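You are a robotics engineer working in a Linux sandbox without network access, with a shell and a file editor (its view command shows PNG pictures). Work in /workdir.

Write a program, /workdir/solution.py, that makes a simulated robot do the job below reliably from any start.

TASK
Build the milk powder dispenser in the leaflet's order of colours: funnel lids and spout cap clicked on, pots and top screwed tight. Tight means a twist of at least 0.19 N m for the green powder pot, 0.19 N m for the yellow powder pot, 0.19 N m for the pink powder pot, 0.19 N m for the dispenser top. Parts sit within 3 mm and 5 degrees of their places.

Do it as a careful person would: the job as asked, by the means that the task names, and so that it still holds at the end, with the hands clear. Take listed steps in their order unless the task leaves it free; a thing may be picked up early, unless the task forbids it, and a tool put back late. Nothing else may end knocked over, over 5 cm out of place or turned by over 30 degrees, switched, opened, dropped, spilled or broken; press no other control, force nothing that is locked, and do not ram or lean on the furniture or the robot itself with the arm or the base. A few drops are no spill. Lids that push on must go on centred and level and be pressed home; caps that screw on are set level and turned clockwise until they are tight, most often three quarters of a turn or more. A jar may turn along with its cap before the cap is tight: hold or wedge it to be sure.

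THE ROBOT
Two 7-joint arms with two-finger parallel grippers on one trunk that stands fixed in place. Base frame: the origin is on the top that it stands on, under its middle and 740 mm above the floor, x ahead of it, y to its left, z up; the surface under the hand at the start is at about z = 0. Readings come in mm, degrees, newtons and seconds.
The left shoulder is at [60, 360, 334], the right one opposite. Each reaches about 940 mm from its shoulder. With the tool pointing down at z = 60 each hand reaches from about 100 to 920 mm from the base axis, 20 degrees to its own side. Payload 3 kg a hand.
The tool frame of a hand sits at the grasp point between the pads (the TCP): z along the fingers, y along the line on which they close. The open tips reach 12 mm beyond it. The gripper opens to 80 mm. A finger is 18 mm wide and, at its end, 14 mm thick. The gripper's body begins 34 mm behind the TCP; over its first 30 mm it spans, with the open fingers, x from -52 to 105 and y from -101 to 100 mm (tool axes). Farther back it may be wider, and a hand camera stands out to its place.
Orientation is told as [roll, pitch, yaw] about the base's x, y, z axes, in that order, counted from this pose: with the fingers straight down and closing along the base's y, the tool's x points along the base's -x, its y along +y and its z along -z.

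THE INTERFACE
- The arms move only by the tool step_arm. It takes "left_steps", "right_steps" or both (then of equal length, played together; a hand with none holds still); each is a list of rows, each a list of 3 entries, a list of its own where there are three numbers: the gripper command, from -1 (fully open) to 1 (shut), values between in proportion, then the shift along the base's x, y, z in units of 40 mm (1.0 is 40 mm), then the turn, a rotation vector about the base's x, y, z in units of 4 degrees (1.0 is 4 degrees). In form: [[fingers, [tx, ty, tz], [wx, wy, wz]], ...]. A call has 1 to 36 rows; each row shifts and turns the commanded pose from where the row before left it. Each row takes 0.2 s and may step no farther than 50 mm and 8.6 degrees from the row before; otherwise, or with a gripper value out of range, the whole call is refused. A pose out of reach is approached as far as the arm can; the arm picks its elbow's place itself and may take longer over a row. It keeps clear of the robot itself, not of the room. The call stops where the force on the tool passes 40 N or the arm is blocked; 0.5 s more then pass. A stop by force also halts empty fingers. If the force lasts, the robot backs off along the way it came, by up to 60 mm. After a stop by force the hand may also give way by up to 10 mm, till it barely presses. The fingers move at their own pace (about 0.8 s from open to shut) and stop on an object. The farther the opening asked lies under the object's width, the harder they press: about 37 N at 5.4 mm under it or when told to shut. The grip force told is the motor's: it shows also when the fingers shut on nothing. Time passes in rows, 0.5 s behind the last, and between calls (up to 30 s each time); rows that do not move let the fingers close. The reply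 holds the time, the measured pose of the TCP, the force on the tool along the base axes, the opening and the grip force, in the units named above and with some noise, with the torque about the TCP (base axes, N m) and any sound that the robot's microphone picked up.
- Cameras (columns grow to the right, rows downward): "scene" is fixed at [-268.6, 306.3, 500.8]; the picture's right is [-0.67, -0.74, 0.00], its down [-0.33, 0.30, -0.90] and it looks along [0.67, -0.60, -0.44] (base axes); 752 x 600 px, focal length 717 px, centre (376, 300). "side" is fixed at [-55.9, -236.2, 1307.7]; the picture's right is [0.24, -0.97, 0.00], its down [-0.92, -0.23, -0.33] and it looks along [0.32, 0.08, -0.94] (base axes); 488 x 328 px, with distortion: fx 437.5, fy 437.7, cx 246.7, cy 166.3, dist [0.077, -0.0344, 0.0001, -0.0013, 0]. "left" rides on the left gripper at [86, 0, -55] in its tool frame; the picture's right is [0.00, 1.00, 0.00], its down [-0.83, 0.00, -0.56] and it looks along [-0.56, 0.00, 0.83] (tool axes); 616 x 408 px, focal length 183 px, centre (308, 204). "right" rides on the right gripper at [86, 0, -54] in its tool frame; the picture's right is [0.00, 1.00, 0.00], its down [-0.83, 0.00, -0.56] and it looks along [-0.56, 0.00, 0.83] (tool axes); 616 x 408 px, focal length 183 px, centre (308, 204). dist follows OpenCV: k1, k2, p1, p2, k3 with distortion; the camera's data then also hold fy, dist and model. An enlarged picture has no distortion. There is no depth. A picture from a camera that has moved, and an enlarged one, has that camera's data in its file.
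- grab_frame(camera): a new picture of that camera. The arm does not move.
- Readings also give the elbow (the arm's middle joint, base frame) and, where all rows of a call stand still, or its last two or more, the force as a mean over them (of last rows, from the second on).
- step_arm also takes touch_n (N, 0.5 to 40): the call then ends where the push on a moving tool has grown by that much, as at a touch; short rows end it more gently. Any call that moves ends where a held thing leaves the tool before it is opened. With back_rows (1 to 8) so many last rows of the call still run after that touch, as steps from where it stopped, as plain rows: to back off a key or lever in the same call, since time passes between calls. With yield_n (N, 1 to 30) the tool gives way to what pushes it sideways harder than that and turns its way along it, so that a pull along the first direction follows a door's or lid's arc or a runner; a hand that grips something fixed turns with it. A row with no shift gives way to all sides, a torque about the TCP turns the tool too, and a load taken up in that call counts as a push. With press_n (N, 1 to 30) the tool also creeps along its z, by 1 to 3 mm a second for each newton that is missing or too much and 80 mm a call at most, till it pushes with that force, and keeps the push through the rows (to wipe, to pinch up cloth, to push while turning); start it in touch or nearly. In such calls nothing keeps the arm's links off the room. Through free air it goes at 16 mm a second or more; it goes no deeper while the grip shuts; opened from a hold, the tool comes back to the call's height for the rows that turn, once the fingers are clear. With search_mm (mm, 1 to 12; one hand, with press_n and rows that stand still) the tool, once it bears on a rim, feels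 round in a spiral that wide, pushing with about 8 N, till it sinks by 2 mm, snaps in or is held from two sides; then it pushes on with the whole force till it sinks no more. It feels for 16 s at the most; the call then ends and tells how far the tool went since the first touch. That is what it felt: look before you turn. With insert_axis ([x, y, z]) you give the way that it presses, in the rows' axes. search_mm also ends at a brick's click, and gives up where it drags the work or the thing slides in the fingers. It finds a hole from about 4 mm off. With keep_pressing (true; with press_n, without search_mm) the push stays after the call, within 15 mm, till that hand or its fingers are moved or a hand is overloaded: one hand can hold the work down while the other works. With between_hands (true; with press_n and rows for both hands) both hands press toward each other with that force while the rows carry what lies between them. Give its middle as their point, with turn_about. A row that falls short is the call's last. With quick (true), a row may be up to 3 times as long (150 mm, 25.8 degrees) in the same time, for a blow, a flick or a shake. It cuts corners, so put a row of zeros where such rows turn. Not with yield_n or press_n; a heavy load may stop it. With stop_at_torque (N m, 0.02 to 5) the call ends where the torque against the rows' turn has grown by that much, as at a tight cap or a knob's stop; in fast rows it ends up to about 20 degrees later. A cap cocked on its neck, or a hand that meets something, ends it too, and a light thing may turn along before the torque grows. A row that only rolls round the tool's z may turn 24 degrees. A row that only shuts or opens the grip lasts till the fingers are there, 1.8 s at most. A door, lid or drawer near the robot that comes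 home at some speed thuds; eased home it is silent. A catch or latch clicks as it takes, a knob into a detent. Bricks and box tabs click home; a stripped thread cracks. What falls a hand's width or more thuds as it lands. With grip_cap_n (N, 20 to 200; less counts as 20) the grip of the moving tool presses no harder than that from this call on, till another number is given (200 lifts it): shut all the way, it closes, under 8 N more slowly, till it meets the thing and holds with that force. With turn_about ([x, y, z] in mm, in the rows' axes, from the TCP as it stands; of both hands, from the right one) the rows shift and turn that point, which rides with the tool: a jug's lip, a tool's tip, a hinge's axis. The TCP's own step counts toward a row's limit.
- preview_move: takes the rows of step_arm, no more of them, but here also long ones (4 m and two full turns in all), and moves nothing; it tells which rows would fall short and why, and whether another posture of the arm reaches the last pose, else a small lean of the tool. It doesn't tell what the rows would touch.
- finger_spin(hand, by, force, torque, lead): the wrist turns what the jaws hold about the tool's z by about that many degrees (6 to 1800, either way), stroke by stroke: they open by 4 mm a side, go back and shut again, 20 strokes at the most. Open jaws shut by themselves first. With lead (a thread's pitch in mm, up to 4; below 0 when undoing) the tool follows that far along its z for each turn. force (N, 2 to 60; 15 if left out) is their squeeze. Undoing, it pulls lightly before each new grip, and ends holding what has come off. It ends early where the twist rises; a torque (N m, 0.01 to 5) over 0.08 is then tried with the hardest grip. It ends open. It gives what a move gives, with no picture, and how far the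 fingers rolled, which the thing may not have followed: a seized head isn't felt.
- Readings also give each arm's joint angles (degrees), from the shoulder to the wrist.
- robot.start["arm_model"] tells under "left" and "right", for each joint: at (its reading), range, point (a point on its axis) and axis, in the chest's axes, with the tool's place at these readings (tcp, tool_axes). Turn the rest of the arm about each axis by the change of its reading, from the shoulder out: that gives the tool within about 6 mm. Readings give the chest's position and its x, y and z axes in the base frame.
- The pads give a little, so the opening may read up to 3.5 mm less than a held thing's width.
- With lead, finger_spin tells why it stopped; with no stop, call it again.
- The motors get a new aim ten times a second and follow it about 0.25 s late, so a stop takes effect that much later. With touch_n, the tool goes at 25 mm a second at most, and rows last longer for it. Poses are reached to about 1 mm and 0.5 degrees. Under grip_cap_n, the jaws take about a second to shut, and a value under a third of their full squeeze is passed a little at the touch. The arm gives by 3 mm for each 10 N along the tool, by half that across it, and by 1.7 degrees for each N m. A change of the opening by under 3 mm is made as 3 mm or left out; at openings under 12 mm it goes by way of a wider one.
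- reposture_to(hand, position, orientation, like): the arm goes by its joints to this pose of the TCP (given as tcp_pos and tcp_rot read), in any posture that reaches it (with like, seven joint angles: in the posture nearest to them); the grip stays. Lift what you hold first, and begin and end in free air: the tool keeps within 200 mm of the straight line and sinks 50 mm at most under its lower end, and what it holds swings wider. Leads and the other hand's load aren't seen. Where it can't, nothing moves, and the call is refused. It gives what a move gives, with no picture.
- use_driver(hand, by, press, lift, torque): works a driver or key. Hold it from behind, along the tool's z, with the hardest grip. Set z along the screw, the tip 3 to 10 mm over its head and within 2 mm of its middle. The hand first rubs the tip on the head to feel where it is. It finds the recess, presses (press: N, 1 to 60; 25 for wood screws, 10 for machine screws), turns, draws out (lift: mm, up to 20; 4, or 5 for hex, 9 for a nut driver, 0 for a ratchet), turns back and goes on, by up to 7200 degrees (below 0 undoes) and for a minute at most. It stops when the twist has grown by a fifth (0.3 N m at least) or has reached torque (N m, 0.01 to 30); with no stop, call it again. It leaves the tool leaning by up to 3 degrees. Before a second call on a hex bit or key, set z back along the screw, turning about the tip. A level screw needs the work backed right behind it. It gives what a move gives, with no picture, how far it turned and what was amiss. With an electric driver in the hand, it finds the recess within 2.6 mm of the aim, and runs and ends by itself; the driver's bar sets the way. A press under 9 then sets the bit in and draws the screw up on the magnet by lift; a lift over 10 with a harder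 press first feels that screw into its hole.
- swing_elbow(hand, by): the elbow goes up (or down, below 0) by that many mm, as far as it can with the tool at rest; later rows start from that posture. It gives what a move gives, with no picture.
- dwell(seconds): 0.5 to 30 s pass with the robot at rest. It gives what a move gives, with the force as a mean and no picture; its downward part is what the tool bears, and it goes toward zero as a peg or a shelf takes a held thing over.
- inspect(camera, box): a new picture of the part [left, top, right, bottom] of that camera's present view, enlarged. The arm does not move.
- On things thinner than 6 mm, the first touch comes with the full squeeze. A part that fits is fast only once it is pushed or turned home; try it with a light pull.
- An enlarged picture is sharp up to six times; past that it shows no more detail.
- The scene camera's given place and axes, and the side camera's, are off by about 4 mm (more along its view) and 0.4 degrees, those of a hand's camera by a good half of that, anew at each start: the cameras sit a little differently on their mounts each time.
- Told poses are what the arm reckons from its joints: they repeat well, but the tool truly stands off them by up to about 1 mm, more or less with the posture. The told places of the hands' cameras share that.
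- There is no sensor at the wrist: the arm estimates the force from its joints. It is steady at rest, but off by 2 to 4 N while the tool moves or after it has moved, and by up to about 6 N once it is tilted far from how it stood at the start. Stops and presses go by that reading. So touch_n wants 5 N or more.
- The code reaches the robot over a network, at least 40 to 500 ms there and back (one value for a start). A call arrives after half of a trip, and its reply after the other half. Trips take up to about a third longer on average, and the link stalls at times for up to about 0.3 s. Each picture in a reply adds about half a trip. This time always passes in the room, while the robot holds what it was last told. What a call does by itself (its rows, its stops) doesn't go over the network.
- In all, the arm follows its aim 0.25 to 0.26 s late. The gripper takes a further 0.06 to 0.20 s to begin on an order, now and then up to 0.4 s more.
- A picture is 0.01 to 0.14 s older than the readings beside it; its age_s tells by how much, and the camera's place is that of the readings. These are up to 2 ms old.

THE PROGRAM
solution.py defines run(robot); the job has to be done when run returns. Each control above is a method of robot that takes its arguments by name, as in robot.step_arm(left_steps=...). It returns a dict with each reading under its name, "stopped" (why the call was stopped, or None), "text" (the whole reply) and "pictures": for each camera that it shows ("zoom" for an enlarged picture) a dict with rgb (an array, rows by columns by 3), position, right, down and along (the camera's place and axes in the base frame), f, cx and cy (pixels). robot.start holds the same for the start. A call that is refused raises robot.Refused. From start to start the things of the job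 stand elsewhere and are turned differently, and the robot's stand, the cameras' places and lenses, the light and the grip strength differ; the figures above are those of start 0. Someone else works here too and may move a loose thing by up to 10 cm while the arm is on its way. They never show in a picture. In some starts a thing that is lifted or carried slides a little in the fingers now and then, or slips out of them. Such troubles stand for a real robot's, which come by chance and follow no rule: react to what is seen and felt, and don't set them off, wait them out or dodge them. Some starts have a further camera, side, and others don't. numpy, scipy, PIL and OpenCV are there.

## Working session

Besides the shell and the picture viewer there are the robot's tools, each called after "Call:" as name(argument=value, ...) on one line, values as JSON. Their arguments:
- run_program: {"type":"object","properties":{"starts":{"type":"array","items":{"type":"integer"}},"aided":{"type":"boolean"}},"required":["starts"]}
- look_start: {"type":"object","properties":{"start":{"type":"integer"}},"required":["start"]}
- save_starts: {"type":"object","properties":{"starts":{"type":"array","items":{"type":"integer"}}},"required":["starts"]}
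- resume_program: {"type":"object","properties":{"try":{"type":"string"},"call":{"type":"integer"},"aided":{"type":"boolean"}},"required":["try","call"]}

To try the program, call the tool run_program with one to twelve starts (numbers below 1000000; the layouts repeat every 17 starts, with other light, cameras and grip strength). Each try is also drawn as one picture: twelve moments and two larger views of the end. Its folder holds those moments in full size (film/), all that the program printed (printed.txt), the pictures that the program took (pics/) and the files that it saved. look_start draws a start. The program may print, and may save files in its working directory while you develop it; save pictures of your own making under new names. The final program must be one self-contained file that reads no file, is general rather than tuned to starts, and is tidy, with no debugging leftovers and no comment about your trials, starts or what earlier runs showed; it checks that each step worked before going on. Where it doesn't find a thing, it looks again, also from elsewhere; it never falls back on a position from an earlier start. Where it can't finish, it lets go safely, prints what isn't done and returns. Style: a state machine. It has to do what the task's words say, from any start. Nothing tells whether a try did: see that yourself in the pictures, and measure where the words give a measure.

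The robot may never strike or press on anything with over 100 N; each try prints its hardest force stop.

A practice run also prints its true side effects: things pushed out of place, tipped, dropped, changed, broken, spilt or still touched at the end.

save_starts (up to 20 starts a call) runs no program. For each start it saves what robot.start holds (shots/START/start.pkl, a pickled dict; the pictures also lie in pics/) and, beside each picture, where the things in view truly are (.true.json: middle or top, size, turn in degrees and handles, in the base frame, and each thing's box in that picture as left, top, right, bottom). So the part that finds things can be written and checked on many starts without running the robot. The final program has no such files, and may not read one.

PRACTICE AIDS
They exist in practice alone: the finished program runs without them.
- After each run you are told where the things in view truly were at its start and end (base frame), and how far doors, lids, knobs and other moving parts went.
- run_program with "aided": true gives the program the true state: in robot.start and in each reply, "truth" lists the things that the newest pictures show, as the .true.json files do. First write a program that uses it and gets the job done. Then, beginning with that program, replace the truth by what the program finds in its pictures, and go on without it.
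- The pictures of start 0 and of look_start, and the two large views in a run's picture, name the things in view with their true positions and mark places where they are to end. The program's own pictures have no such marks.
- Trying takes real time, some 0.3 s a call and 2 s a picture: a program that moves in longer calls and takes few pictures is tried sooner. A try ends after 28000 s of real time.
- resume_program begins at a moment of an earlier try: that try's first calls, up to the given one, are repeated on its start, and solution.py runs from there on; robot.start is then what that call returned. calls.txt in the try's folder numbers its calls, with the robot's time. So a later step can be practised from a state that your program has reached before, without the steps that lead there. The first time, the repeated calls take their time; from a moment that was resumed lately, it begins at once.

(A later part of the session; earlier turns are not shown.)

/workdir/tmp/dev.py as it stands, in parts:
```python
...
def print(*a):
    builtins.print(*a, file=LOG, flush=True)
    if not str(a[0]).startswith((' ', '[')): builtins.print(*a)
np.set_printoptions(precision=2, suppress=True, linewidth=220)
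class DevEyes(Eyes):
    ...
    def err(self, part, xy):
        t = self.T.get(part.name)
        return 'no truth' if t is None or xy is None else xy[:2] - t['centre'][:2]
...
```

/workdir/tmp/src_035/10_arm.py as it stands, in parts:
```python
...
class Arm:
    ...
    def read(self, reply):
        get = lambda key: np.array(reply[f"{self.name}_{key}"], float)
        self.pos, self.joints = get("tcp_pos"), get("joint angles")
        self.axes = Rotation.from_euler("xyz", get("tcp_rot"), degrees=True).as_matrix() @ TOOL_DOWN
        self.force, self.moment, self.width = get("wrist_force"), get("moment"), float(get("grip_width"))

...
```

Call:
run_program(starts=[34,35,36,37,38,39,40,41,42,43,44,45], aided=true)

```text
start 34: the program ran to its end; ended at 241 s after 162 calls; force stops 0; side effects: none; picture: runs/039_start34/film.png
truly, at the start (base frame, mm): blue powder pot middle [484.0, -239.0, 26.0], turned 4.0 degrees; blue funnel lid middle [213.0, 66.0, 12.0], turned -110.0 degrees; green powder pot middle [513.0, -356.0, 26.0], turned 35.0 degrees; green funnel lid middle [256.0, -172.0, 12.0], turned 108.0 degrees; yellow powder pot middle [170.0, -89.0, 26.0], turned -77.0 degrees; yellow funnel lid middle [423.0, -136.0, 12.0], turned 23.0 degrees; pink powder pot middle [336.0, -23.0, 26.0], turned -119.0 degrees; pink funnel lid middle [370.0, -408.0, 12.0], turned -148.0 degrees; spout cap middle [278.0, -360.0, 6.0], turned 124.0 degrees; dispenser top middle [312.0, -276.0, 14.0], turned 163.0 degrees; dispenser leaflet middle [505.0, 90.0, 133.0], turned -49.0 degrees
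truly, at the end (base frame, mm): blue powder pot middle [484.0, -240.0, 26.0], turned 3.0 degrees; blue funnel lid middle [484.0, -240.0, 58.0], turned -111.0 degrees; green powder pot middle [244.0, 25.0, 26.0], turned -55.0 degrees; green funnel lid middle [256.0, -172.0, 12.0], turned 108.0 degrees; yellow powder pot middle [170.0, -89.0, 26.0], turned -77.0 degrees; yellow funnel lid middle [423.0, -136.0, 12.0], turned 23.0 degrees; pink powder pot middle [336.0, -23.0, 26.0], turned -119.0 degrees; pink funnel lid middle [372.0, -406.0, 12.0], turned -148.0 degrees; spout cap middle [278.0, -360.0, 6.0], turned 124.0 degrees; dispenser top middle [312.0, -276.0, 14.0], turned 163.0 degrees; dispenser leaflet middle [505.0, 90.0, 133.0], turned -49.0 degrees
carry: INJECTED DROP
grasp: the green powder pot lies otherwise than it seemed
put_down: the green powder pot is not in the fingers as it was
put_down: the green powder pot is not in the fingers as it was
put_down: the green powder pot is not in the fingers as it was
put_down: the green powder pot is not in the fingers as it was
put_down: the green powder pot is not in the fingers as it was
put_down: the green powder pot is not in the fingers as it was
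give_up: the green powder pot is not in the fingers as it was
give_up: the green powder pot is not in the fingers as it was
Not done: green powder pot, green funnel lid, yellow powder pot, yellow funnel lid, pink powder pot, pink funnel lid, spout cap, dispenser top

start 35: the program ran to its end; ended at 389 s after 231 calls; force stops 0; side effects: none; picture: runs/039_start35/film.png
truly, at the start (base frame, mm): blue powder pot middle [202.0, -92.0, 26.0], turned -131.0 degrees; blue funnel lid middle [310.0, -314.0, 12.0], turned 175.0 degrees; green powder pot middle [455.0, -479.0, 26.0], turned 62.0 degrees; green funnel lid middle [404.0, -169.0, 12.0], turned -51.0 degrees; yellow powder pot middle [58.0, 98.0, 26.0], turned -75.0 degrees; yellow funnel lid middle [176.0, -213.0, 12.0], turned 51.0 degrees; pink powder pot middle [517.0, -219.0, 26.0], turned 24.0 degrees; pink funnel lid middle [368.0, -408.0, 12.0], turned 152.0 degrees; spout cap middle [106.0, 38.0, 6.0], turned -113.0 degrees; dispenser top middle [247.0, 59.0, 14.0], turned 28.0 degrees; dispenser leaflet middle [498.0, 93.0, 133.0], turned -58.0 degrees
truly, at the end (base frame, mm): blue powder pot middle [328.0, -98.0, 29.0], turned -165.0 degrees; blue funnel lid middle [336.0, -129.0, 29.0], turned -165.0 degrees; green powder pot middle [342.0, -151.0, 29.0], turned -164.0 degrees; green funnel lid middle [404.0, -169.0, 12.0], turned -51.0 degrees; yellow powder pot middle [58.0, 98.0, 26.0], turned -75.0 degrees; yellow funnel lid middle [176.0, -213.0, 12.0], turned 51.0 degrees; pink powder pot middle [517.0, -219.0, 26.0], turned 24.0 degrees; pink funnel lid middle [367.0, -407.0, 12.0], turned 152.0 degrees; spout cap middle [106.0, 38.0, 6.0],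 turned -113.0 degrees; dispenser top middle [247.0, 59.0, 14.0], turned 28.0 degrees; dispenser leaflet middle [498.0, 93.0, 133.0], turned -58.0 degrees
eric.py", line 3710, in round
    return _wrapfunc(a, 'round', decimals=decimals, out=out)
    return _wrapit(obj, method, *args, **kwds)
    result = getattr(arr, method)(*args, **kwds)
TypeError: ufunc 'rint' not supported for the input types, and the inputs could not be safely coerced to any supported types according to the casting rule ''safe''

grasp: the pile up to the green powder pot is not where it was
search: ufunc 'rint' not supported for the input types, and the inputs could not be safely coerced to any supported types according to the casting rule ''safe''
Traceback (most recent call last):
  File "solution.py", line 1714, in run
    state = state()
  File "solution.py", line 1877, in search
    self.eyes.scan(self.go(ways))
    ~~~~~~~~~~~~~~^^^^^^^^^^^^^^^
  File "solution.py", line 2302, in scan
    print(f'  scan #{n} {arm.name}', *[f'{p.name[:3]}{p.kind.name[-3:]} {"LOST" if p.xy is None else np.round(self.err(p, p.xy)) if self.T else p.xy.round()}' for p in self.table.parts if p.xy is not before[p]])
                                                                                                     ~~~~~~~~^^^^^^^^^^^^^^^^^^^
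TypeError: ufunc 'rint' not supported for the input types, and the inputs could not be safely coerced to any supported types according to the casting rule ''safe''

grasp: the pile up to the green powder pot is not where it was
Not done: green powder pot, green funnel lid, yellow powder pot, yellow funnel lid, pink powder pot, pink funnel lid, spout cap, dispenser top, pile up to the green powder pot has fallen

start 36: the program ran to its end; ended at 525 s after 329 calls; force stops 0; side effects: none; picture: runs/039_start36/film.png
truly, at the start (base frame, mm): blue powder pot middle [154.0, -219.0, 26.0], turned 64.0 degrees; blue funnel lid middle [273.0, 65.0, 12.0], turned -50.0 degrees; green powder pot middle [476.0, -384.0, 26.0], turned -157.0 degrees; green funnel lid middle [262.0, -280.0, 12.0], turned -165.0 degrees; yellow powder pot middle [156.0, -10.0, 26.0], turned 64.0 degrees; yellow funnel lid middle [230.0, -173.0, 12.0], turned 56.0 degrees; pink powder pot middle [320.0, -66.0, 26.0], turned -3.0 degrees; pink funnel lid middle [436.0, -252.0, 12.0], turned -172.0 degrees; spout cap middle [73.0, -157.0, 6.0], turned -119.0 degrees; dispenser top middle [318.0, -213.0, 14.0], turned 46.0 degrees; dispenser leaflet middle [592.0, 16.0, 133.0], turned -54.0 degrees
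truly, at the end (base frame, mm): blue powder pot middle [477.0, -39.0, 29.0], turned 34.0 degrees; blue funnel lid middle [495.0, -66.0, 29.0], turned -145.0 degrees; green powder pot middle [508.0, -84.0, 29.0], turned -146.0 degrees; green funnel lid middle [525.0, -111.0, 29.0], turned -146.0 degrees; yellow powder pot middle [538.0, -129.0, 29.0], turned -146.0 degrees; yellow funnel lid middle [230.0, -173.0, 12.0], turned 56.0 degrees; pink powder pot middle [320.0, -66.0, 26.0], turned -3.0 degrees; pink funnel lid middle [435.0, -253.0, 12.0], turned -173.0 degrees; spout cap middle [73.0, -157.0, 6.0], turned -119.0 degrees; dispenser top middle [318.0, -213.0, 14.0], turned 46.0 degrees; dispenser leaflet middle [592.0, 16.0, 133.0], turned -54.0 degrees
fallen
    fits = [plain(up, (reach, reach, 0, 0)) for up in (UP, -UP)]
            ~~~~~^^^^^^^^^^^^^^^^^^^^^^^^^^
  File "solution.py", line 1410, in plain
    return fit_lying(view, kind, at(xy, middle[2]), up, reach, pitch)
  File "solution.py", line 1393, in fit_lying
    fit = fit_outline(view, [(kind.profile, 0.0)], middle - up * kind.height / 2, axes_along(up), reach, pitch=pitch)
  File "solution.py", line 1295, in fit_outline
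    coarse = scorer(0 * steps, 0.6 * pitch)
  File "solution.py", line 1265, in scorer
    points, tangents, on_rim = outline(pieces, (view.eye - origin) @ turned)
                               ~~~~~~~^^^^^^^^^^^^^^^^^^^^^^^^^^^^^^^^^^^^^^
  File "solution.py", line 1230, in outline
    sight = points[:, None] + unit(eye - points)[:, None] * np.arange(1.0, 130.0)[:, None]
                                   ~~~~^~~~~~~~
ValueError: operands could not be broadcast together with shapes (3,) (0,) 

grasp: operands could not be broadcast together with shapes (3,) (0,) 
Traceback (most recent call last):
  File "solution.py", line 1714, in run
    state = state()
  File "solution.py", line 1988, in grasp
    if not self.eyes.locate(arm, part):
           ~~~~~~~~~~~~~~~~^^^^^^^^^^^
  File "solution.py", line 1624, in locate
    fit = fit_fallen(self.view(arm, part.middle, part.kind.size + 34), part, part.middle, 14.0)
  File "solution.py", line 1412, in fit_fallen
    fits = [plain(up, (reach, reach, 0, 0)) for up in (UP, -UP)]
            ~~~~~^^^^^^^^^^^^^^^^^^^^^^^^^^
  File "solution.py", line 1410, in plain
    return fit_lying(view, kind, at(xy, middle[2]), up, reach, pitch)
  File "solution.py", line 1393, in fit_lying
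    fit = fit_outline(view, [(kind.profile, 0.0)], middle - up * kind.height / 2, axes_along(up), reach, pitch=pitch)
  File "solution.py", line 1295, in fit_outline
    coarse = scorer(0 * steps, 0.6 * pitch)
  File "solution.py", line 1265, in scorer
    points, tangents, on_rim = outline(pieces, (view.eye - origin) @ turned)
                               ~~~~~~~^^^^^^^^^^^^^^^^^^^^^^^^^^^^^^^^^^^^^^
  File "solution.py", line 1230, in outline
    sight = points[:, None] + unit(eye - points)[:, None] * np.arange(1.0, 130.0)[:, None]
                                   ~~~~^~~~~~~~
ValueError: operands could not be broadcast together with shapes (3,) (0,) 

Not done: yellow powder pot, yellow funnel lid, pink powder pot, pink funnel lid, spout cap, dispenser top, pile up to the yellow powder pot has fallen

start 37: the program ran to its end; ended at 309 s after 217 calls; force stops 0; side effects: none; picture: runs/039_start37/film.png
truly, at the start (base frame, mm): blue powder pot middle [489.0, -266.0, 26.0], turned 75.0 degrees; blue funnel lid middle [229.0, 159.0, 12.0], turned 69.0 degrees; green powder pot middle [620.0, -551.0, 26.0], turned -151.0 degrees; green funnel lid middle [327.0, -251.0, 12.0], turned -62.0 degrees; yellow powder pot middle [127.0, -212.0, 26.0], turned 155.0 degrees; yellow funnel lid middle [201.0, -96.0, 12.0], turned -152.0 degrees; pink powder pot middle [424.0, -356.0, 26.0], turned 19.0 degrees; pink funnel lid middle [490.0, -472.0, 12.0], turned 84.0 degrees; spout cap middle [418.0, -178.0, 6.0], turned -39.0 degrees; dispenser top middle [142.0, 5.0, 14.0], turned -92.0 degrees; dispenser leaflet middle [536.0, -5.0, 133.0], turned -43.0 degrees
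truly, at the end (base frame, mm): blue powder pot middle [388.0, -245.0, 29.0], turned 150.0 degrees; blue funnel lid middle [372.0, -273.0, 29.0], turned -30.0 degrees; green powder pot middle [361.0, -292.0, 29.0], turned -28.0 degrees; green funnel lid middle [327.0, -251.0, 12.0], turned -62.0 degrees; yellow powder pot middle [127.0, -212.0, 26.0], turned 155.0 degrees; yellow funnel lid middle [201.0, -96.0, 12.0], turned -152.0 degrees; pink powder pot middle [424.0, -361.0, 26.0], turned 19.0 degrees; pink funnel lid middle [490.0, -472.0, 12.0], turned 84.0 degrees; spout cap middle [418.0, -178.0, 6.0], turned -39.0 degrees; dispenser top middle [142.0, 5.0, 14.0], turned -92.0 degrees; dispenser leaflet middle [536.0, -5.0, 133.0], turned -43.0 degrees
    return _wrapfunc(a, 'round', decimals=decimals, out=out)
    return _wrapit(obj, method, *args, **kwds)
    result = getattr(arr, method)(*args, **kwds)
TypeError: ufunc 'rint' not supported for the input types, and the inputs could not be safely coerced to any supported types according to the casting rule ''safe''

grasp: the pile up to the green powder pot is not where it was
search: ufunc 'rint' not supported for the input types, and the inputs could not be safely coerced to any supported types according to the casting rule ''safe''
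Traceback (most recent call last):
  File "solution.py", line 1714, in run
    state = state()
  File "solution.py", line 1877, in search
    self.eyes.scan(self.go(ways))
    ~~~~~~~~~~~~~~^^^^^^^^^^^^^^^
  File "solution.py", line 2302, in scan
    print(f'  scan #{n} {arm.name}', *[f'{p.name[:3]}{p.kind.name[-3:]} {"LOST" if p.xy is None else np.round(self.err(p, p.xy)) if self.T else p.xy.round()}' for p in self.table.parts if p.xy is not before[p]])
                                                                                                     ~~~~~~~~^^^^^^^^^^^^^^^^^^^
TypeError: ufunc 'rint' not supported for the input types, and the inputs could not be safely coerced to any supported types according to the casting rule ''safe''

Not done: green powder pot, green funnel lid, yellow powder pot, yellow funnel lid, pink powder pot, pink funnel lid, spout cap, dispenser top, pile up to the green powder pot has fallen

start 38: the program ran to its end; ended at 848 s after 424 calls; force stops 0; side effects: none; picture: runs/039_start38/film.png
truly, at the start (base frame, mm): blue powder pot middle [41.0, -168.0, 26.0], turned 31.0 degrees; blue funnel lid middle [332.0, -184.0, 12.0], turned -180.0 degrees; green powder pot middle [290.0, -345.0, 26.0], turned -118.0 degrees; green funnel lid middle [130.0, -45.0, 12.0], turned 75.0 degrees; yellow powder pot middle [207.0, 217.0, 26.0], turned -27.0 degrees; yellow funnel lid middle [528.0, 117.0, 12.0], turned 130.0 degrees; pink powder pot middle [309.0, -97.0, 26.0], turned 115.0 degrees; pink funnel lid middle [231.0, -232.0, 12.0], turned -124.0 degrees; spout cap middle [415.0, -194.0, 6.0], turned -113.0 degrees; dispenser top middle [175.0, 49.0, 14.0], turned 106.0 degrees; dispenser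 leaflet middle [587.0, -245.0, 133.0], turned -87.0 degrees
truly, at the end (base frame, mm): blue powder pot middle [402.0, 33.0, 26.0], turned -46.0 degrees; blue funnel lid middle [402.0, 33.0, 58.0], turned 81.0 degrees; green powder pot middle [402.0, 33.0, 80.0], turned 80.0 degrees; green funnel lid middle [130.0, -45.0, 12.0], turned 75.0 degrees; yellow powder pot middle [207.0, 217.0, 26.0], turned -27.0 degrees; yellow funnel lid middle [528.0, 117.0, 12.0], turned 130.0 degrees; pink powder pot middle [309.0, -97.0, 26.0], turned 115.0 degrees; pink funnel lid middle [231.0, -232.0, 12.0], turned -124.0 degrees; spout cap middle [415.0, -194.0, 6.0], turned -113.0 degrees; dispenser top middle [175.0, 49.0, 14.0], turned 106.0 degrees
screw: the green powder pot does not run down its thread
screw: the green powder pot does not run down its thread
screw: the green powder pot does not run down its thread
screw: the green powder pot does not run down its thread
screw: the green powder pot does not run down its thread
screw: the green powder pot does not run down its thread
screw: the green powder pot does not run down its thread
screw: the green powder pot does not run down its thread
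Not done: green powder pot, green funnel lid, yellow powder pot, yellow funnel lid, pink powder pot, pink funnel lid, spout cap, dispenser top

start 39: the program ran to its end; ended at 451 s after 283 calls; force stops 0; side effects: none; picture: runs/039_start39/film.png
truly, at the start (base frame, mm): blue powder pot middle [283.0, -322.0, 26.0], turned 49.0 degrees; blue funnel lid middle [167.0, -243.0, 12.0], turned 141.0 degrees; green powder pot middle [627.0, -363.0, 26.0], turned -107.0 degrees; green funnel lid middle [419.0, -248.0, 12.0], turned 138.0 degrees; yellow powder pot middle [142.0, 113.0, 26.0], turned -106.0 degrees; yellow funnel lid middle [169.0, -23.0, 12.0], turned 89.0 degrees; pink powder pot middle [401.0, -87.0, 26.0], turned -154.0 degrees; pink funnel lid middle [580.0, -263.0, 12.0], turned -61.0 degrees; spout cap middle [273.0, -108.0, 6.0], turned -106.0 degrees; dispenser top middle [321.0, -209.0, 14.0], turned -58.0 degrees; dispenser leaflet middle [493.0, 57.0, 133.0], turned -42.0 degrees
truly, at the end (base frame, mm): blue powder pot middle [361.0, -320.0, 26.0], turned 50.0 degrees; blue funnel lid middle [270.0, -109.0, 12.0], turned 67.0 degrees; green powder pot middle [627.0, -363.0, 26.0], turned -107.0 degrees; green funnel lid middle [419.0, -248.0, 12.0], turned 138.0 degrees; yellow powder pot middle [142.0, 113.0, 26.0], turned -106.0 degrees; yellow funnel lid middle [169.0, -23.0, 12.0], turned 89.0 degrees; pink powder pot middle [259.0, -21.0, 26.0], turned -139.0 degrees; pink funnel lid middle [580.0, -263.0, 12.0], turned -61.0 degrees; spout cap middle [275.0, -105.0, 6.0], turned -106.0 degrees; dispenser top middle [321.0, -209.0, 14.0], turned -58.0 degrees; dispenser leaflet middle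 [493.0, 57.0, 133.0], turned -42.0 degrees
carry: INJECTED DROP
search: not found: spout cap
grasp: the spout cap lies otherwise than it seemed
grasp: the spout cap lies otherwise than it seemed
make_room: no hand can take the spout cap where it is
grasp: the spout cap is not where it was
make_room: no hand can take the spout cap where it is
grasp: the spout cap lies otherwise than it seemed
Not done: blue funnel lid, green powder pot, green funnel lid, yellow powder pot, yellow funnel lid, pink powder pot, pink funnel lid, spout cap, dispenser top

start 40: the program ran to its end; ended at 404 s after 239 calls; force stops 0; side effects: none; picture: runs/039_start40/film.png
truly, at the start (base frame, mm): blue powder pot middle [346.0, -264.0, 26.0], turned 62.0 degrees; blue funnel lid middle [188.0, -156.0, 12.0], turned 41.0 degrees; green powder pot middle [437.0, -442.0, 26.0], turned -85.0 degrees; green funnel lid middle [292.0, -352.0, 12.0], turned -123.0 degrees; yellow powder pot middle [192.0, 84.0, 26.0], turned -165.0 degrees; yellow funnel lid middle [62.0, 180.0, 12.0], turned 125.0 degrees; pink powder pot middle [519.0, -294.0, 26.0], turned -1.0 degrees; pink funnel lid middle [645.0, -478.0, 12.0], turned -131.0 degrees; spout cap middle [264.0, -170.0, 6.0], turned 132.0 degrees; dispenser top middle [407.0, -172.0, 14.0], turned 86.0 degrees; dispenser leaflet middle [527.0, 7.0, 133.0], turned -44.0 degrees
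truly, at the end (base frame, mm): blue powder pot middle [313.0, -138.0, 29.0], turned 3.0 degrees; blue funnel lid middle [315.0, -170.0, 29.0], turned 3.0 degrees; green powder pot middle [316.0, -192.0, 29.0], turned 3.0 degrees; green funnel lid middle [292.0, -352.0, 12.0], turned -123.0 degrees; yellow powder pot middle [192.0, 84.0, 26.0], turned -165.0 degrees; yellow funnel lid middle [62.0, 180.0, 12.0], turned 125.0 degrees; pink powder pot middle [519.0, -294.0, 26.0], turned -1.0 degrees; pink funnel lid middle [645.0, -478.0, 12.0], turned -131.0 degrees; spout cap middle [263.0, -171.0, 6.0], turned 131.0 degrees; dispenser top middle [407.0, -172.0, 14.0], turned 86.0 degrees; dispenser leaflet middle [527.0, 7.0, 133.0], turned -44.0 degrees
eric.py", line 3710, in round
    return _wrapfunc(a, 'round', decimals=decimals, out=out)
    return _wrapit(obj, method, *args, **kwds)
    result = getattr(arr, method)(*args, **kwds)
TypeError: ufunc 'rint' not supported for the input types, and the inputs could not be safely coerced to any supported types according to the casting rule ''safe''

grasp: the pile up to the green powder pot is not where it was
search: ufunc 'rint' not supported for the input types, and the inputs could not be safely coerced to any supported types according to the casting rule ''safe''
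Traceback (most recent call last):
  File "solution.py", line 1714, in run
    state = state()
  File "solution.py", line 1877, in search
    self.eyes.scan(self.go(ways))
    ~~~~~~~~~~~~~~^^^^^^^^^^^^^^^
  File "solution.py", line 2302, in scan
    print(f'  scan #{n} {arm.name}', *[f'{p.name[:3]}{p.kind.name[-3:]} {"LOST" if p.xy is None else np.round(self.err(p, p.xy)) if self.T else p.xy.round()}' for p in self.table.parts if p.xy is not before[p]])
                                                                                                     ~~~~~~~~^^^^^^^^^^^^^^^^^^^
TypeError: ufunc 'rint' not supported for the input types, and the inputs could not be safely coerced to any supported types according to the casting rule ''safe''

grasp: the pile up to the green powder pot is not where it was
Not done: green powder pot, green funnel lid, yellow powder pot, yellow funnel lid, pink powder pot, pink funnel lid, spout cap, dispenser top, pile up to the green powder pot has fallen

start 41: the program ran to its end; ended at 598 s after 326 calls; force stops 0; side effects: none; picture: runs/039_start41/film.png
truly, at the start (base frame, mm): blue powder pot middle [240.0, -269.0, 26.0], turned -34.0 degrees; blue funnel lid middle [-114.0, 136.0, 12.0], turned 19.0 degrees; green powder pot middle [502.0, -185.0, 26.0], turned -9.0 degrees; green funnel lid middle [415.0, -331.0, 12.0], turned -6.0 degrees; yellow powder pot middle [152.0, 68.0, 26.0], turned 128.0 degrees; yellow funnel lid middle [300.0, -128.0, 12.0], turned 20.0 degrees; pink powder pot middle [299.0, -1.0, 26.0], turned -32.0 degrees; pink funnel lid middle [352.0, -207.0, 12.0], turned 136.0 degrees; spout cap middle [93.0, -202.0, 6.0], turned -15.0 degrees; dispenser top middle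 [194.0, -167.0, 14.0], turned 136.0 degrees; dispenser leaflet middle [592.0, 14.0, 133.0], turned -37.0 degrees
truly, at the end (base frame, mm): blue powder pot middle [357.0, -76.0, 29.0], turned -98.0 degrees; blue funnel lid middle [325.0, -72.0, 29.0], turned -98.0 degrees; green powder pot middle [303.0, -69.0, 29.0], turned -98.0 degrees; green funnel lid middle [415.0, -331.0, 12.0], turned -6.0 degrees; yellow powder pot middle [152.0, 68.0, 26.0], turned 128.0 degrees; yellow funnel lid middle [440.0, -199.0, 12.0], turned 20.0 degrees; pink powder pot middle [241.0, 60.0, 26.0], turned -2.0 degrees; pink funnel lid middle [352.0, -207.0, 12.0], turned 136.0 degrees; spout cap middle [93.0, -202.0, 6.0], turned -15.0 degrees; dispenser top middle [194.0, -167.0, 14.0], turned 136.0 degrees
    return _wrapfunc(a, 'round', decimals=decimals, out=out)
    return _wrapit(obj, method, *args, **kwds)
    result = getattr(arr, method)(*args, **kwds)
TypeError: ufunc 'rint' not supported for the input types, and the inputs could not be safely coerced to any supported types according to the casting rule ''safe''

grasp: the pile up to the green powder pot is not where it was
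search: ufunc 'rint' not supported for the input types, and the inputs could not be safely coerced to any supported types according to the casting rule ''safe''
Traceback (most recent call last):
  File "solution.py", line 1714, in run
    state = state()
  File "solution.py", line 1877, in search
    self.eyes.scan(self.go(ways))
    ~~~~~~~~~~~~~~^^^^^^^^^^^^^^^
  File "solution.py", line 2302, in scan
    print(f'  scan #{n} {arm.name}', *[f'{p.name[:3]}{p.kind.name[-3:]} {"LOST" if p.xy is None else np.round(self.err(p, p.xy)) if self.T else p.xy.round()}' for p in self.table.parts if p.xy is not before[p]])
                                                                                                     ~~~~~~~~^^^^^^^^^^^^^^^^^^^
TypeError: ufunc 'rint' not supported for the input types, and the inputs could not be safely coerced to any supported types according to the casting rule ''safe''

Not done: green powder pot, green funnel lid, yellow powder pot, yellow funnel lid, pink powder pot, pink funnel lid, spout cap, dispenser top, pile up to the green powder pot has fallen

start 42: the program ran to its end; ended at 339 s after 238 calls; force stops 0; side effects: none; picture: runs/039_start42/film.png
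truly, at the start (base frame, mm): blue powder pot middle [428.0, -190.0, 26.0], turned 136.0 degrees; blue funnel lid middle [123.0, 44.0, 12.0], turned 137.0 degrees; green powder pot middle [658.0, -294.0, 26.0], turned -72.0 degrees; green funnel lid middle [563.0, -376.0, 12.0], turned -155.0 degrees; yellow powder pot middle [41.0, 188.0, 26.0], turned -40.0 degrees; yellow funnel lid middle [223.0, -57.0, 12.0], turned 120.0 degrees; pink powder pot middle [342.0, -34.0, 26.0], turned 88.0 degrees; pink funnel lid middle [314.0, -164.0, 12.0], turned -87.0 degrees; spout cap middle [280.0, 124.0, 6.0], turned -98.0 degrees; dispenser top middle [122.0, -193.0, 14.0], turned -140.0 degrees; dispenser leaflet middle [560.0, 71.0, 133.0], turned -47.0 degrees
truly, at the end (base frame, mm): blue powder pot middle [499.0, -159.0, 26.0], turned 36.0 degrees; blue funnel lid middle [499.0, -159.0, 58.0], turned 157.0 degrees; green powder pot middle [499.0, -159.0, 80.0], turned 116.0 degrees; green funnel lid middle [310.0, -164.0, 23.0], turned 94.0 degrees; yellow powder pot middle [41.0, 188.0, 26.0], turned -40.0 degrees; yellow funnel lid middle [223.0, -57.0, 12.0], turned 120.0 degrees; pink powder pot middle [342.0, -34.0, 26.0], turned 88.0 degrees; pink funnel lid middle [315.0, -163.0, 12.0], turned -87.0 degrees; spout cap middle [280.0, 124.0, 6.0], turned -98.0 degrees; dispenser top middle [122.0, -193.0, 14.0], turned -140.0 degrees; dispenser leaflet middle [560.0, 71.0, 133.0], turned -47.0 degrees
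carry: the right hand fell short
set_on: the green funnel lid is not in the fingers as it was
set_on: the green funnel lid is not in the fingers as it was
set_on: the green funnel lid is not in the fingers as it was
set_on: the green funnel lid is not in the fingers as it was
set_on: the green funnel lid is not in the fingers as it was
set_on: the green funnel lid is not in the fingers as it was
set_on: the green funnel lid is not in the fingers as it was
give_up: the green funnel lid is not in the fingers as it was
give_up: the green funnel lid is not in the fingers as it was
Not done: green funnel lid, yellow powder pot, yellow funnel lid, pink powder pot, pink funnel lid, spout cap, dispenser top

start 43: the program ran to its end; ended at 558 s after 319 calls; force stops 0; side effects: none; picture: runs/039_start43/film.png
truly, at the start (base frame, mm): blue powder pot middle [426.0, -110.0, 26.0], turned 44.0 degrees; blue funnel lid middle [317.0, -129.0, 12.0], turned 158.0 degrees; green powder pot middle [591.0, -356.0, 26.0], turned 73.0 degrees; green funnel lid middle [311.0, -287.0, 12.0], turned 21.0 degrees; yellow powder pot middle [154.0, 135.0, 26.0], turned 165.0 degrees; yellow funnel lid middle [163.0, -12.0, 12.0], turned 88.0 degrees; pink powder pot middle [438.0, -487.0, 26.0], turned -62.0 degrees; pink funnel lid middle [488.0, -193.0, 12.0], turned 165.0 degrees; spout cap middle [101.0, -87.0, 6.0], turned 130.0 degrees; dispenser top middle [167.0, -282.0, 14.0], turned -134.0 degrees; dispenser leaflet middle [521.0, 71.0, 133.0], turned -40.0 degrees
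truly, at the end (base frame, mm): blue powder pot middle [422.0, -100.0, 26.0], turned 29.0 degrees; blue funnel lid middle [422.0, -100.0, 58.0], turned 116.0 degrees; green powder pot middle [422.0, -100.0, 80.0], turned -13.0 degrees; green funnel lid middle [422.0, -100.0, 112.0], turned -42.0 degrees; yellow powder pot middle [422.0, -100.0, 134.0], turned 38.0 degrees; yellow funnel lid middle [163.0, -12.0, 12.0], turned 88.0 degrees; pink powder pot middle [438.0, -487.0, 26.0], turned -62.0 degrees; pink funnel lid middle [487.0, -196.0, 12.0], turned 164.0 degrees; spout cap middle [101.0, -87.0, 6.0], turned 130.0 degrees; dispenser top middle [167.0, -282.0, 14.0], turned -134.0 degrees; dispenser leaflet middle [521.0, 71.0, 133.0], turned -40.0 degrees
tighten: INJECTED DROP
search: ufunc 'rint' not supported for the input types, and the inputs could not be safely coerced to any supported types according to the casting rule ''safe''
Traceback (most recent call last):
  File "solution.py", line 1714, in run
    state = state()
  File "solution.py", line 1877, in search
    self.eyes.scan(self.go(ways))
    ~~~~~~~~~~~~~~^^^^^^^^^^^^^^^
  File "solution.py", line 2302, in scan
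    print(f'  scan #{n} {arm.name}', *[f'{p.name[:3]}{p.kind.name[-3:]} {"LOST" if p.xy is None else np.round(self.err(p, p.xy)) if self.T else p.xy.round()}' for p in self.table.parts if p.xy is not before[p]])
                                                                                                     ~~~~~~~~^^^^^^^^^^^^^^^^^^^
TypeError: ufunc 'rint' not supported for the input types, and the inputs could not be safely coerced to any supported types according to the casting rule ''safe''

carry: INJECTED DROP
RECOVERED

start 44: the program ran to its end; ended at 375 s after 217 calls; force stops 0; side effects: none; picture: runs/039_start44/film.png
truly, at the start (base frame, mm): blue powder pot middle [288.0, 90.0, 26.0], turned 97.0 degrees; blue funnel lid middle [295.0, -195.0, 12.0], turned 71.0 degrees; green powder pot middle [488.0, -228.0, 26.0], turned 88.0 degrees; green funnel lid middle [408.0, -77.0, 12.0], turned -48.0 degrees; yellow powder pot middle [162.0, 151.0, 26.0], turned -85.0 degrees; yellow funnel lid middle [134.0, -63.0, 12.0], turned -148.0 degrees; pink powder pot middle [528.0, -473.0, 26.0], turned -22.0 degrees; pink funnel lid middle [380.0, -252.0, 12.0], turned -45.0 degrees; spout cap middle [227.0, -134.0, 6.0], turned -24.0 degrees; dispenser top middle [189.0, -247.0, 14.0], turned 33.0 degrees; dispenser leaflet middle [565.0, 49.0, 133.0], turned -47.0 degrees
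truly, at the end (base frame, mm): blue powder pot middle [421.0, -58.0, 29.0], turned 11.0 degrees; blue funnel lid middle [415.0, -26.0, 29.0], turned 177.0 degrees; green powder pot middle [411.0, -4.0, 29.0], turned 12.0 degrees; green funnel lid middle [345.0, -65.0, 12.0], turned -48.0 degrees; yellow powder pot middle [162.0, 151.0, 26.0], turned -85.0 degrees; yellow funnel lid middle [134.0, -63.0, 12.0], turned -148.0 degrees; pink powder pot middle [528.0, -473.0, 26.0], turned -22.0 degrees; pink funnel lid middle [380.0, -252.0, 12.0], turned -45.0 degrees; spout cap middle [227.0, -134.0, 6.0], turned -24.0 degrees; dispenser top middle [189.0, -247.0, 14.0], turned 33.0 degrees; dispenser leaflet middle [565.0, 49.0, 133.0], turned -47.0 degrees
ius=29.0, height=52.0, grip_height=36.0, grip_width=57.0, opening=80.0, lands=13.4, seats=8.0, band=22.0, screws=True, profile=((0, 0, 0), (26.5, 0, 1), (29, 0, 1), (29.1, 16.4, 1), (28.7, 46.3, 1), (25.6, 46.3, 1), (24.7, 52, 1), (0, 52, 0))), colour='blue', xy=None, foot=0.0, fast=True, fallen=False, up=array([0., 0., 1.]), rise=0.0, last_xy=array([440.89, -99.56]), members=()),))
Traceback (most recent call last):
  File "solution.py", line 1714, in run
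    state = state()
  File "solution.py", line 1877, in search
    self.eyes.scan(self.go(ways))
    ~~~~~~~~~~~~~~^^^^^^^^^^^^^^^
  File "solution.py", line 2302, in scan
    print(f'  scan #{n} {arm.name}', *[f'{p.name[:3]}{p.kind.name[-3:]} {"LOST" if p.xy is None else np.round(self.err(p, p.xy)) if self.T else p.xy.round()}' for p in self.table.parts if p.xy is not before[p]])
                                                                                                                                                                                                        ~~~~~~^^^
KeyError: Part(kind=Kind(name='powder pot', radius=29.0, height=52.0, grip_height=36.0, grip_width=57.0, opening=80.0, lands=13.4, seats=8.0, band=22.0, screws=True, profile=((0, 0, 0), (26.5, 0, 1), (29, 0, 1), (29.1, 16.4, 1), (28.7, 46.3, 1), (25.6, 46.3, 1), (24.7, 52, 1), (0, 52, 0))), colour='blue', xy=None, foot=0.0, fast=False, fallen=True, up=array([0., 0., 1.]), rise=0.0, last_xy=array([440.89, -99.56]), members=(Part(kind=Kind(name='powder pot', radius=29.0, height=52.0, grip_height=36.0, grip_width=57.0, opening=80.0, lands=13.4, seats=8.0, band=22.0, screws=True, profile=((0, 0, 0), (26.5, 0, 1), (29, 0, 1), (29.1, 16.4, 1), (28.7, 46.3, 1), (25.6, 46.3, 1), (24.7, 52, 1), (0, 52, 0))), colour='blue', xy=None, foot=0.0, fast=True, fallen=False, up=array([0., 0., 1.]), rise=0.0, last_xy=array([440.89, -99.56]), members=()),))

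grasp: the fingers met something over the blue powder pot
grasp: the fingers met something over the blue powder pot
grasp: the fingers met something over the blue powder pot
grasp: the fingers met something over the blue powder pot
grasp: the fingers met something over the blue powder pot
grasp: the fingers met something over the blue powder pot
grasp: the fingers met something over the blue powder pot
Not done: blue funnel lid, green powder pot, green funnel lid, yellow powder pot, yellow funnel lid, pink powder pot, pink funnel lid, spout cap, dispenser top, blue powder pot has fallen

start 45: the program ran to its end; ended at 661 s after 367 calls; force stops 0; side effects: none; picture: runs/039_start45/film.png
truly, at the start (base frame, mm): blue powder pot middle [259.0, -236.0, 26.0], turned 164.0 degrees; blue funnel lid middle [114.0, 204.0, 12.0], turned -163.0 degrees; green powder pot middle [672.0, -314.0, 26.0], turned 67.0 degrees; green funnel lid middle [228.0, -407.0, 12.0], turned 107.0 degrees; yellow powder pot middle [100.0, -168.0, 26.0], turned -159.0 degrees; yellow funnel lid middle [419.0, -87.0, 12.0], turned 38.0 degrees; pink powder pot middle [224.0, -92.0, 26.0], turned -68.0 degrees; pink funnel lid middle [438.0, -463.0, 12.0], turned 52.0 degrees; spout cap middle [364.0, -197.0, 6.0], turned -55.0 degrees; dispenser top middle [288.0, 6.0, 14.0], turned -103.0 degrees; dispenser leaflet middle [557.0, -11.0, 133.0], turned -45.0 degrees
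truly, at the end (base frame, mm): blue powder pot middle [492.0, -235.0, 26.0], turned -176.0 degrees; blue funnel lid middle [492.0, -235.0, 58.0], turned 85.0 degrees; green powder pot middle [492.0, -235.0, 80.0], turned -143.0 degrees; green funnel lid middle [492.0, -235.0, 112.0], turned 158.0 degrees; yellow powder pot middle [492.0, -235.0, 134.0], turned 161.0 degrees; yellow funnel lid middle [419.0, -87.0, 12.0], turned 38.0 degrees; pink powder pot middle [224.0, -92.0, 26.0], turned -68.0 degrees; pink funnel lid middle [449.0, -457.0, 12.0], turned 54.0 degrees; spout cap middle [364.0, -197.0, 6.0], turned -55.0 degrees; dispenser top middle [288.0, 6.0, 14.0], turned -103.0 degrees; dispenser leaflet middle [557.0, -11.0, 133.0], turned -45.0 degrees
carry: INJECTED DROP
tighten: INJECTED DROP
search: ufunc 'rint' not supported for the input types, and the inputs could not be safely coerced to any supported types according to the casting rule ''safe''
Traceback (most recent call last):
  File "solution.py", line 1714, in run
    state = state()
  File "solution.py", line 1877, in search
    self.eyes.scan(self.go(ways))
    ~~~~~~~~~~~~~~^^^^^^^^^^^^^^^
  File "solution.py", line 2302, in scan
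    print(f'  scan #{n} {arm.name}', *[f'{p.name[:3]}{p.kind.name[-3:]} {"LOST" if p.xy is None else np.round(self.err(p, p.xy)) if self.T else p.xy.round()}' for p in self.table.parts if p.xy is not before[p]])
                                                                                                     ~~~~~~~~^^^^^^^^^^^^^^^^^^^
TypeError: ufunc 'rint' not supported for the input types, and the inputs could not be safely coerced to any supported types according to the casting rule ''safe''

RECOVERED
```

```bash
cd /workdir; python3 - <<'EOF'
s=open('/workdir/tmp/dev.py').read()
s=s.replace("""    if not str(a[0]).startswith((' ', '[')): builtins.print(*a)
""","""    line = ' '.join(map(str, a))
    if not line.startswith((' ', '[', 'Traceback')) and line not in SAID: SAID.append(line); builtins.print(line[:90])
SAID = []
""")
s=s.replace("""np.round(self.err(p, p.xy)) if self.T else p.xy.round()}' for p in self.table.parts if p.xy is not before[p]])""","""np.round(self.err(p, p.xy)) if p.name in self.T else p.xy.round()}' for p in self.table.parts if p.xy is not before.get(p)])""")
open('/workdir/tmp/dev.py','w').write(s)
EOF
cat > tmp/lg.sh <<'EOF'
# usage: sh tmp/lg.sh RUN FROM_PATTERN N
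grep -v '^  File\|^    [a-zA-Z~^_]*[ (=]\(?!#\)\|^ *[~^]\+$\|^$\|twist 0\|twist -' /workdir/runs/$1/log.txt | grep -v '^    \(state\|self\.\|print\|return\|result\|if not\|fit\|coarse\|points\|sight\)' | grep -v '^ *[~^]*$' | awk -v p="$2" '$0~p{f=1} f' | head -${3:-40} | cut -c1-${4:-220}
EOF
sh tmp/lg.sh 039_start34 DROP 40; echo; sh tmp/lg.sh 039_start42 DROP 30
```

```text
  DROP green powder pot over pink funnel lid [ 373.87 -414.81] [ 375.91 -438.08]
carry: INJECTED DROP
[101] search green powder pot right score 21 lean -0 [ 400. -330.  480.] spot None
    cand #49 green powder pot 1 [ 374. -422.   26.] -> [ 375. -424.   35.] rise 0 up [ 0.07 -0.36  0.93] q 0.62 c 1968 true [ 374. -423.   35.] tilt 21
  scan #48 right grepot [ 1. -1.] pinlid LOST
[105] go_empty green powder pot right score 17 lean -45 [ 386. -481.   99.] spot None
    cand #51 green funnel lid 1 [ 261. -204.   12.] -> [ 257. -182.   12.] rise 0 up [0. 0. 1.] q 0.39 c 0 true [ 256. -172.   12.] tilt 0
    cand #52 yellow funnel lid 1 [ 426. -168.   12.] -> [ 422. -147.   12.] rise 0 up [0. 0. 1.] q 0.39 c 0 true [ 423. -136.   12.] tilt 0
    cand #52 yellow powder pot 1 [ 426. -168.   12.] -> [ 421. -147.   26.] rise 0 up [0. 0. 1.] q 0.31 c 0 true [170. -89.  26.] tilt 0
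  scan #50 right spocap [-1. -1.] distop [-0. -2.]
    lies #53 green powder pot 1 [ 375. -424.   35.] -> [ 374. -429.   26.] rise 0 up [-0. -0. -1.] q 0.67 c 2046 true [ 374. -423.   35.] tilt 21
grasp: the green powder pot lies otherwise than it seemed
[110] go_empty green powder pot right score 15 lean -15 [ 374. -445.   98.] spot None
    cand #55 dispenser top 1 [ 396. -342.   14.] -> [ 373. -358.   14.] rise 0 up [0. 0. 1.] q 0.02 c 0 true [ 312. -276.   14.] tilt 0
  scan #54 right spocap [-2. -0.]
    lies #56 green powder pot 1 [ 374. -429.   26.] -> [ 374. -426.   26.] rise 0 up [-0. -0. -1.] q 0.34 c 1896 true [ 374. -423.   35.] tilt 21
[123] turn_over green powder pot right score 15 lean -72 [ 400. -130.  200.] spot None
   TRUTH MOVED green powder pot [399.0, -127.0, 200.0] [399.0, -134.0, 201.0] 89
[135] put_down green powder pot left score 13 lean 0 [240.  20.  96.] spot [240.  20.]
  in_hand #57 green powder pot [  0.1    0.33 -15.35  -6.36] q 0.28  true [ -1.5   -0.76 -14.78] 172 w 58.1
put_down: the green powder pot is not in the fingers as it was
[138] put_down green powder pot left score 21 lean 0 [240.  20.  96.] spot [240.  20.]
  in_hand #58 green powder pot [  0.14   0.41 -15.43  -5.83] q 0.28  true [ -1.47  -0.95 -14.69] 172 w 58.1
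put_down: the green powder pot is not in the fingers as it was
[141] put_down green powder pot left score 21 lean 0 [240.  20.  96.] spot [240.  20.]
  in_hand #59 green powder pot [ -0.8    0.12 -15.24  -9.56] q 0.27  true [ -1.42  -0.81 -14.58] 172 w 58.1
put_down: the green powder pot is not in the fingers as it was
[144] put_down green powder pot left score 21 lean 0 [240.  20.  96.] spot [240.  20.]
  in_hand #60 green powder pot [-0.9  -0.29 -9.74 -3.79] q 0.22  true [ -1.47  -0.95 -14.49] 172 w 58.1
put_down: the green powder pot is not in the fingers as it was
[147] put_down green powder pot left score 21 lean 0 [240.  20.  95.] spot [240.  20.]
  in_hand #61 green powder pot [ -2.17  -1.07 -10.99 -13.51] q 0.24  true [ -1.23  -0.68 -15.28] 172 w 58.1
put_down: the green powder pot is not in the fingers as it was
[150] put_down green powder pot left score 21 lean 0 [240.  20.  96.] spot [240.  20.]
  in_hand #62 green powder pot [ -1.97  -1.01 -10.95 -13.87] q 0.25  true [ -1.6   -0.73 -15.39] 172 w 58.1
put_down: the green powder pot is not in the fingers as it was
[153] put_down green powder pot left score 21 lean 0 [240.  20.  96.] spot [240.  20.]
  in_hand #63 green powder pot [ -0.32   0.21 -15.25  -7.45] q 0.28  true [ -1.55  -0.84 -15.48] 172 w 58.1
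give_up: the green powder pot is not in the fingers as it was
[156] put_down green powder pot left score 21 lean 0 [240.  20.  96.] spot [240.  20.]

  DROP green funnel lid over pink funnel lid [ 313.79 -162.87] [ 288.39 -174.71]
   call 201 step_arm ['right hand out of reach, approached as far as the arm can: row 3 (row 3: joint 5, 6 at its end (1 is at the shoulder); short by 18.0 mm and 0.0 degrees)']
carry: the right hand fell short
[217] carry green funnel lid right score 13 lean -0 [ 498. -108.  169.] spot None
set_on: the green funnel lid is not in the fingers as it was
[219] carry green funnel lid right score 22 lean -0 [ 498. -107.  170.] spot None
set_on: the green funnel lid is not in the fingers as it was
[221] carry green funnel lid right score 22 lean -0 [ 498. -107.  170.] spot None
set_on: the green funnel lid is not in the fingers as it was
[223] carry green funnel lid right score 22 lean -0 [ 498. -107.  169.] spot None
set_on: the green funnel lid is not in the fingers as it was
[225] carry green funnel lid right score 22 lean -0 [ 498. -107.  169.] spot None
set_on: the green funnel lid is not in the fingers as it was
[227] carry green funnel lid right score 22 lean -0 [ 498. -107.  169.] spot None
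set_on: the green funnel lid is not in the fingers as it was
[229] carry green funnel lid right score 22 lean -0 [ 498. -107.  169.] spot None
set_on: the green funnel lid is not in the fingers as it was
[232] put_down green funnel lid right score 21 lean 0 [ 560. -241.   90.] spot [ 560. -240.]
give_up: the green funnel lid is not in the fingers as it was
[233] put_down green funnel lid right score 23 lean 0 [ 561. -239.   90.] spot [ 560. -240.]
give_up: the green funnel lid is not in the fingers as it was
Not done: green funnel lid, yellow powder pot, yellow funnel lid, pink powder pot, pink funnel lid, spout cap, dispenser top
```

```bash
cd /workdir; for s in 35 36 37; do echo == $s; sh tmp/lg.sh 039_start$s 'DROP stack' 16 200 | grep -v "rint\|Traceback"; done; echo == 38; sh tmp/lg.sh 039_start38 'PLAN' 200 | grep -n -A14 -m1 "landed green"; echo == 39;  sh tmp/lg.sh 039_start39 DROP 14 200
```

```text
== 35
  DROP stack 3 [30.51  8.18  0.  ]
tighten: INJECTED DROP
[206] search green powder pot right score 20 lean -0 [ 400. -330.  480.] spot None
    cand #73 pile up to the green powder pot 3 [ 341. -148.   26.] -> [ 331. -129.   47.] rise 0 up [ 0.32 -0.83 -0.46] q 0.26 c 3715 true [328. -98.  29.] tilt 90 [ 342. -151.   29.] up [ 0.26 -0.97 
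    cand #73 pile up to the green powder pot 2 [ 341. -148.   26.] -> [ 338. -167.   67.] rise 33 up [ 0.22 -0.95  0.21] q 0.29 c 2133 true [ 336. -129.   29.] tilt 90 [ 342. -151.   29.] up [ 0.26 -0
    cand #74 pile up to the green powder pot 3 [ 360. -190.   26.] -> [ 334. -124.   29.] rise 0 up [ 0.25 -0.97 -0.01] q 0.55 c 3985 true [328. -98.  29.] tilt 90 [ 342. -151.   29.] up [ 0.26 -0.97 
    cand #74 pile up to the green powder pot 2 [ 360. -190.   26.] -> [ 338. -165.   79.] rise 38 up [ 0.08 -0.71  0.7 ] q 0.25 c 2231 true [ 336. -129.   29.] tilt 90 [ 342. -151.   29.] up [ 0.26 -0
[212] go_empty pile up to the green powder pot left score 8 lean 30 [ 348. -181.   97.] spot None
    cand #76 yellow powder pot 1 [92. 62. 26.] -> [74. 40. 26.] rise 0 up [0. 0. 1.] q 0.12 c 0 true [58. 98. 26.] tilt 0
    cand #77 yellow powder pot 1 [130.  26.  26.] -> [108.  47.  26.] rise 0 up [0. 0. 1.] q 0.19 c 0 true [58. 98. 26.] tilt 0
    cand #78 spout cap 1 [ 9. 87.  6.] -> [-0. 99.  6.] rise 0 up [0. 0. 1.] q 0.15 c 0 true [106.  38.   6.] tilt 0
    cand #78 dispenser top 1 [ 9. 87.  6.] -> [22. 85. 14.] rise 0 up [0. 0. 1.] q 0.15 c 0 true [247.  59.  14.] tilt 0
    cand #79 dispenser top 1 [354. 126.  14.] -> [334. 104.  14.] rise 0 up [0. 0. 1.] q 0.02 c 0 true [247.  59.  14.] tilt 0
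== 36
  DROP stack 5 [46.52  4.07  0.  ]
   call 298 step_arm ['heard: thud']
tighten: INJECTED DROP
[305] search yellow powder pot right score 21 lean -0 [ 400. -330.  480.] spot None
    cand #77 pile up to the yellow powder pot 5 [ 536. -128.   26.] -> [506. -86.  29.] rise 0 up [ 0.56 -0.83 -0.01] q 0.57 c 5702 true [477. -39.  29.] tilt 90 [ 538. -129.   29.] up [ 0.56 -0.83  0
    cand #77 pile up to the yellow powder pot 4 [ 536. -128.   26.] -> [ 519. -105.   29.] rise 0 up [ 0.57 -0.82 -0.01] q 0.53 c 3921 true [495. -66.  29.] tilt 90 [ 538. -129.   29.] up [ 0.56 -0.83
    cand #77 pile up to the yellow powder pot 2 [ 536. -128.   26.] -> [ 532. -128.   29.] rise 0 up [ 0.58 -0.81 -0.02] q 0.47 c 2076 true [ 525. -111.   29.] tilt 90 [ 538. -129.   29.] up [ 0.59 -0
[310] go_empty pile up to the yellow powder pot left score -12 lean 0 [ 514. -141.   97.] spot None
  scan #78 left
grasp: operands could not be broadcast together with shapes (3,) (0,) 
ValueError: operands could not be broadcast together with shapes (3,) (0,) 
[313] go_empty pile up to the yellow powder pot left score -6 lean 0 [ 514. -141.   97.] spot None
== 37
  DROP stack 3 [38.9  14.16  0.  ]
tighten: INJECTED DROP
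[154] search green powder pot right score 21 lean -0 [ 400. -330.  480.] spot None
    cand #52 pile up to the green powder pot 3 [ 356. -288.   26.] -> [ 371. -266.   66.] rise 26 up [-0.48 -0.83 -0.28] q 0.29 c 3977 true [ 388. -245.   29.] tilt 90 [ 361. -292.   29.] up [-0.5  -0
    cand #52 pile up to the green powder pot 2 [ 356. -288.   26.] -> [ 360. -285.   56.] rise 22 up [-0.5  -0.83 -0.26] q 0.29 c 2312 true [ 372. -273.   29.] tilt 90 [ 361. -292.   29.] up [-0.5  -0
    cand #53 pile up to the green powder pot 3 [ 386. -312.   26.] -> [ 364. -272.   88.] rise 54 up [-0.52 -0.85 -0.11] q 0.23 c 4219 true [ 388. -245.   29.] tilt 90 [ 361. -292.   29.] up [-0.5  -0
    cand #53 pile up to the green powder pot 2 [ 386. -312.   26.] -> [ 352. -290.   82.] rise 51 up [-0.53 -0.84 -0.14] q 0.26 c 2349 true [ 372. -273.   29.] tilt 90 [ 361. -292.   29.] up [-0.5  -0
  scan #51 right
[160] search green powder pot left score 14 lean -0 [350.  91. 480.] spot None
    cand #55 pile up to the green powder pot 3 [ 352. -303.   26.] -> [ 372. -265.   29.] rise 0 up [-0.51 -0.86 -0.01] q 0.61 c 3809 true [ 388. -245.   29.] tilt 90 [ 361. -292.   29.] up [-0.5  -0.
    cand #55 pile up to the green powder pot 2 [ 352. -303.   26.] -> [ 356. -260.   58.] rise 27 up [-0.47 -0.88 -0.11] q 0.39 c 2474 true [ 372. -273.   29.] tilt 90 [ 361. -292.   29.] up [-0.5  -0
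[165] go_empty pile up to the green powder pot right score -19 lean 30 [ 351. -319.   97.] spot None
    cand #57 yellow powder pot 1 [ 172. -235.   26.] -> [ 152. -245.   26.] rise 0 up [0. 0. 1.] q 0.25 c 0 true [ 127. -212.   26.] tilt 0
== 38
73:  landed green powder pot 11.79
74-  stroke green powder pot 1.5 []
75-  stroke green powder pot 1.3 []
76-  stroke green powder pot 0.1 []
77-  stroke green powder pot -0.3 []
78-  stroke green powder pot -0.9 []
79-  stroke green powder pot -0.7 []
80-screw: the green powder pot does not run down its thread
81-[156] go_empty green powder pot left score 20 lean -0 [429. -13. 133.] spot None
82-  measure #47 green powder pot left err [-0.12 -0.41] z -1.1 q 0.65 tilt 0
83-  stroke green powder pot -0.8 []
84-  stroke green powder pot -0.9 []
85-  stroke green powder pot -1.0 []
86-  stroke green powder pot -0.4 []
87-  stroke green powder pot -0.4 []
== 39
  DROP blue funnel lid over spout cap [ 271.5  -108.71] [ 246.4  -126.28]
carry: INJECTED DROP
[104] search blue funnel lid right score 21 lean -0 [ 400. -330.  480.] spot None
  scan #38 right
[108] search blue funnel lid left score 14 lean -0 [350.  90. 480.] spot None
    cand #40 blue funnel lid 1 [ 268. -110.   12.] -> [ 270. -111.   12.] rise 0 up [0. 0. 1.] q 0.67 c 1500 true [ 270. -109.   12.] tilt 0
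  scan #39 left blulid [-0. -2.] spocap LOST
[111] search blue funnel lid left score 21 lean -0 [350.  90. 480.] spot None
    cand #42 spout cap 1 [107. 600.   6.] -> [ 84. 582.   6.] rise 0 up [0. 0. 1.] q 0.06 c 0 true [ 275. -105.    6.] tilt 0
    cand #43 spout cap 1 [-204.  768.    6.] -> [-197.  777.    6.] rise 0 up [0. 0. 1.] q 0.19 c 0 true [ 275. -105.    6.] tilt 0
    cand #44 spout cap 1 [-186.  780.    6.] -> [-187.  769.    6.] rise 0 up [0. 0. 1.] q 0.40 c 0 true [ 275. -105.    6.] tilt 0
  scan #41 left
[116] search blue funnel lid right score 23 lean -0 [ 400. -330.  480.] spot None
    cand #46 spout cap 1 [-245.  -63.    6.] -> [-252.  -51.    6.] rise 0 up [0. 0. 1.] q 0.13 c 0 true [ 275. -105.    6.] tilt 0
```

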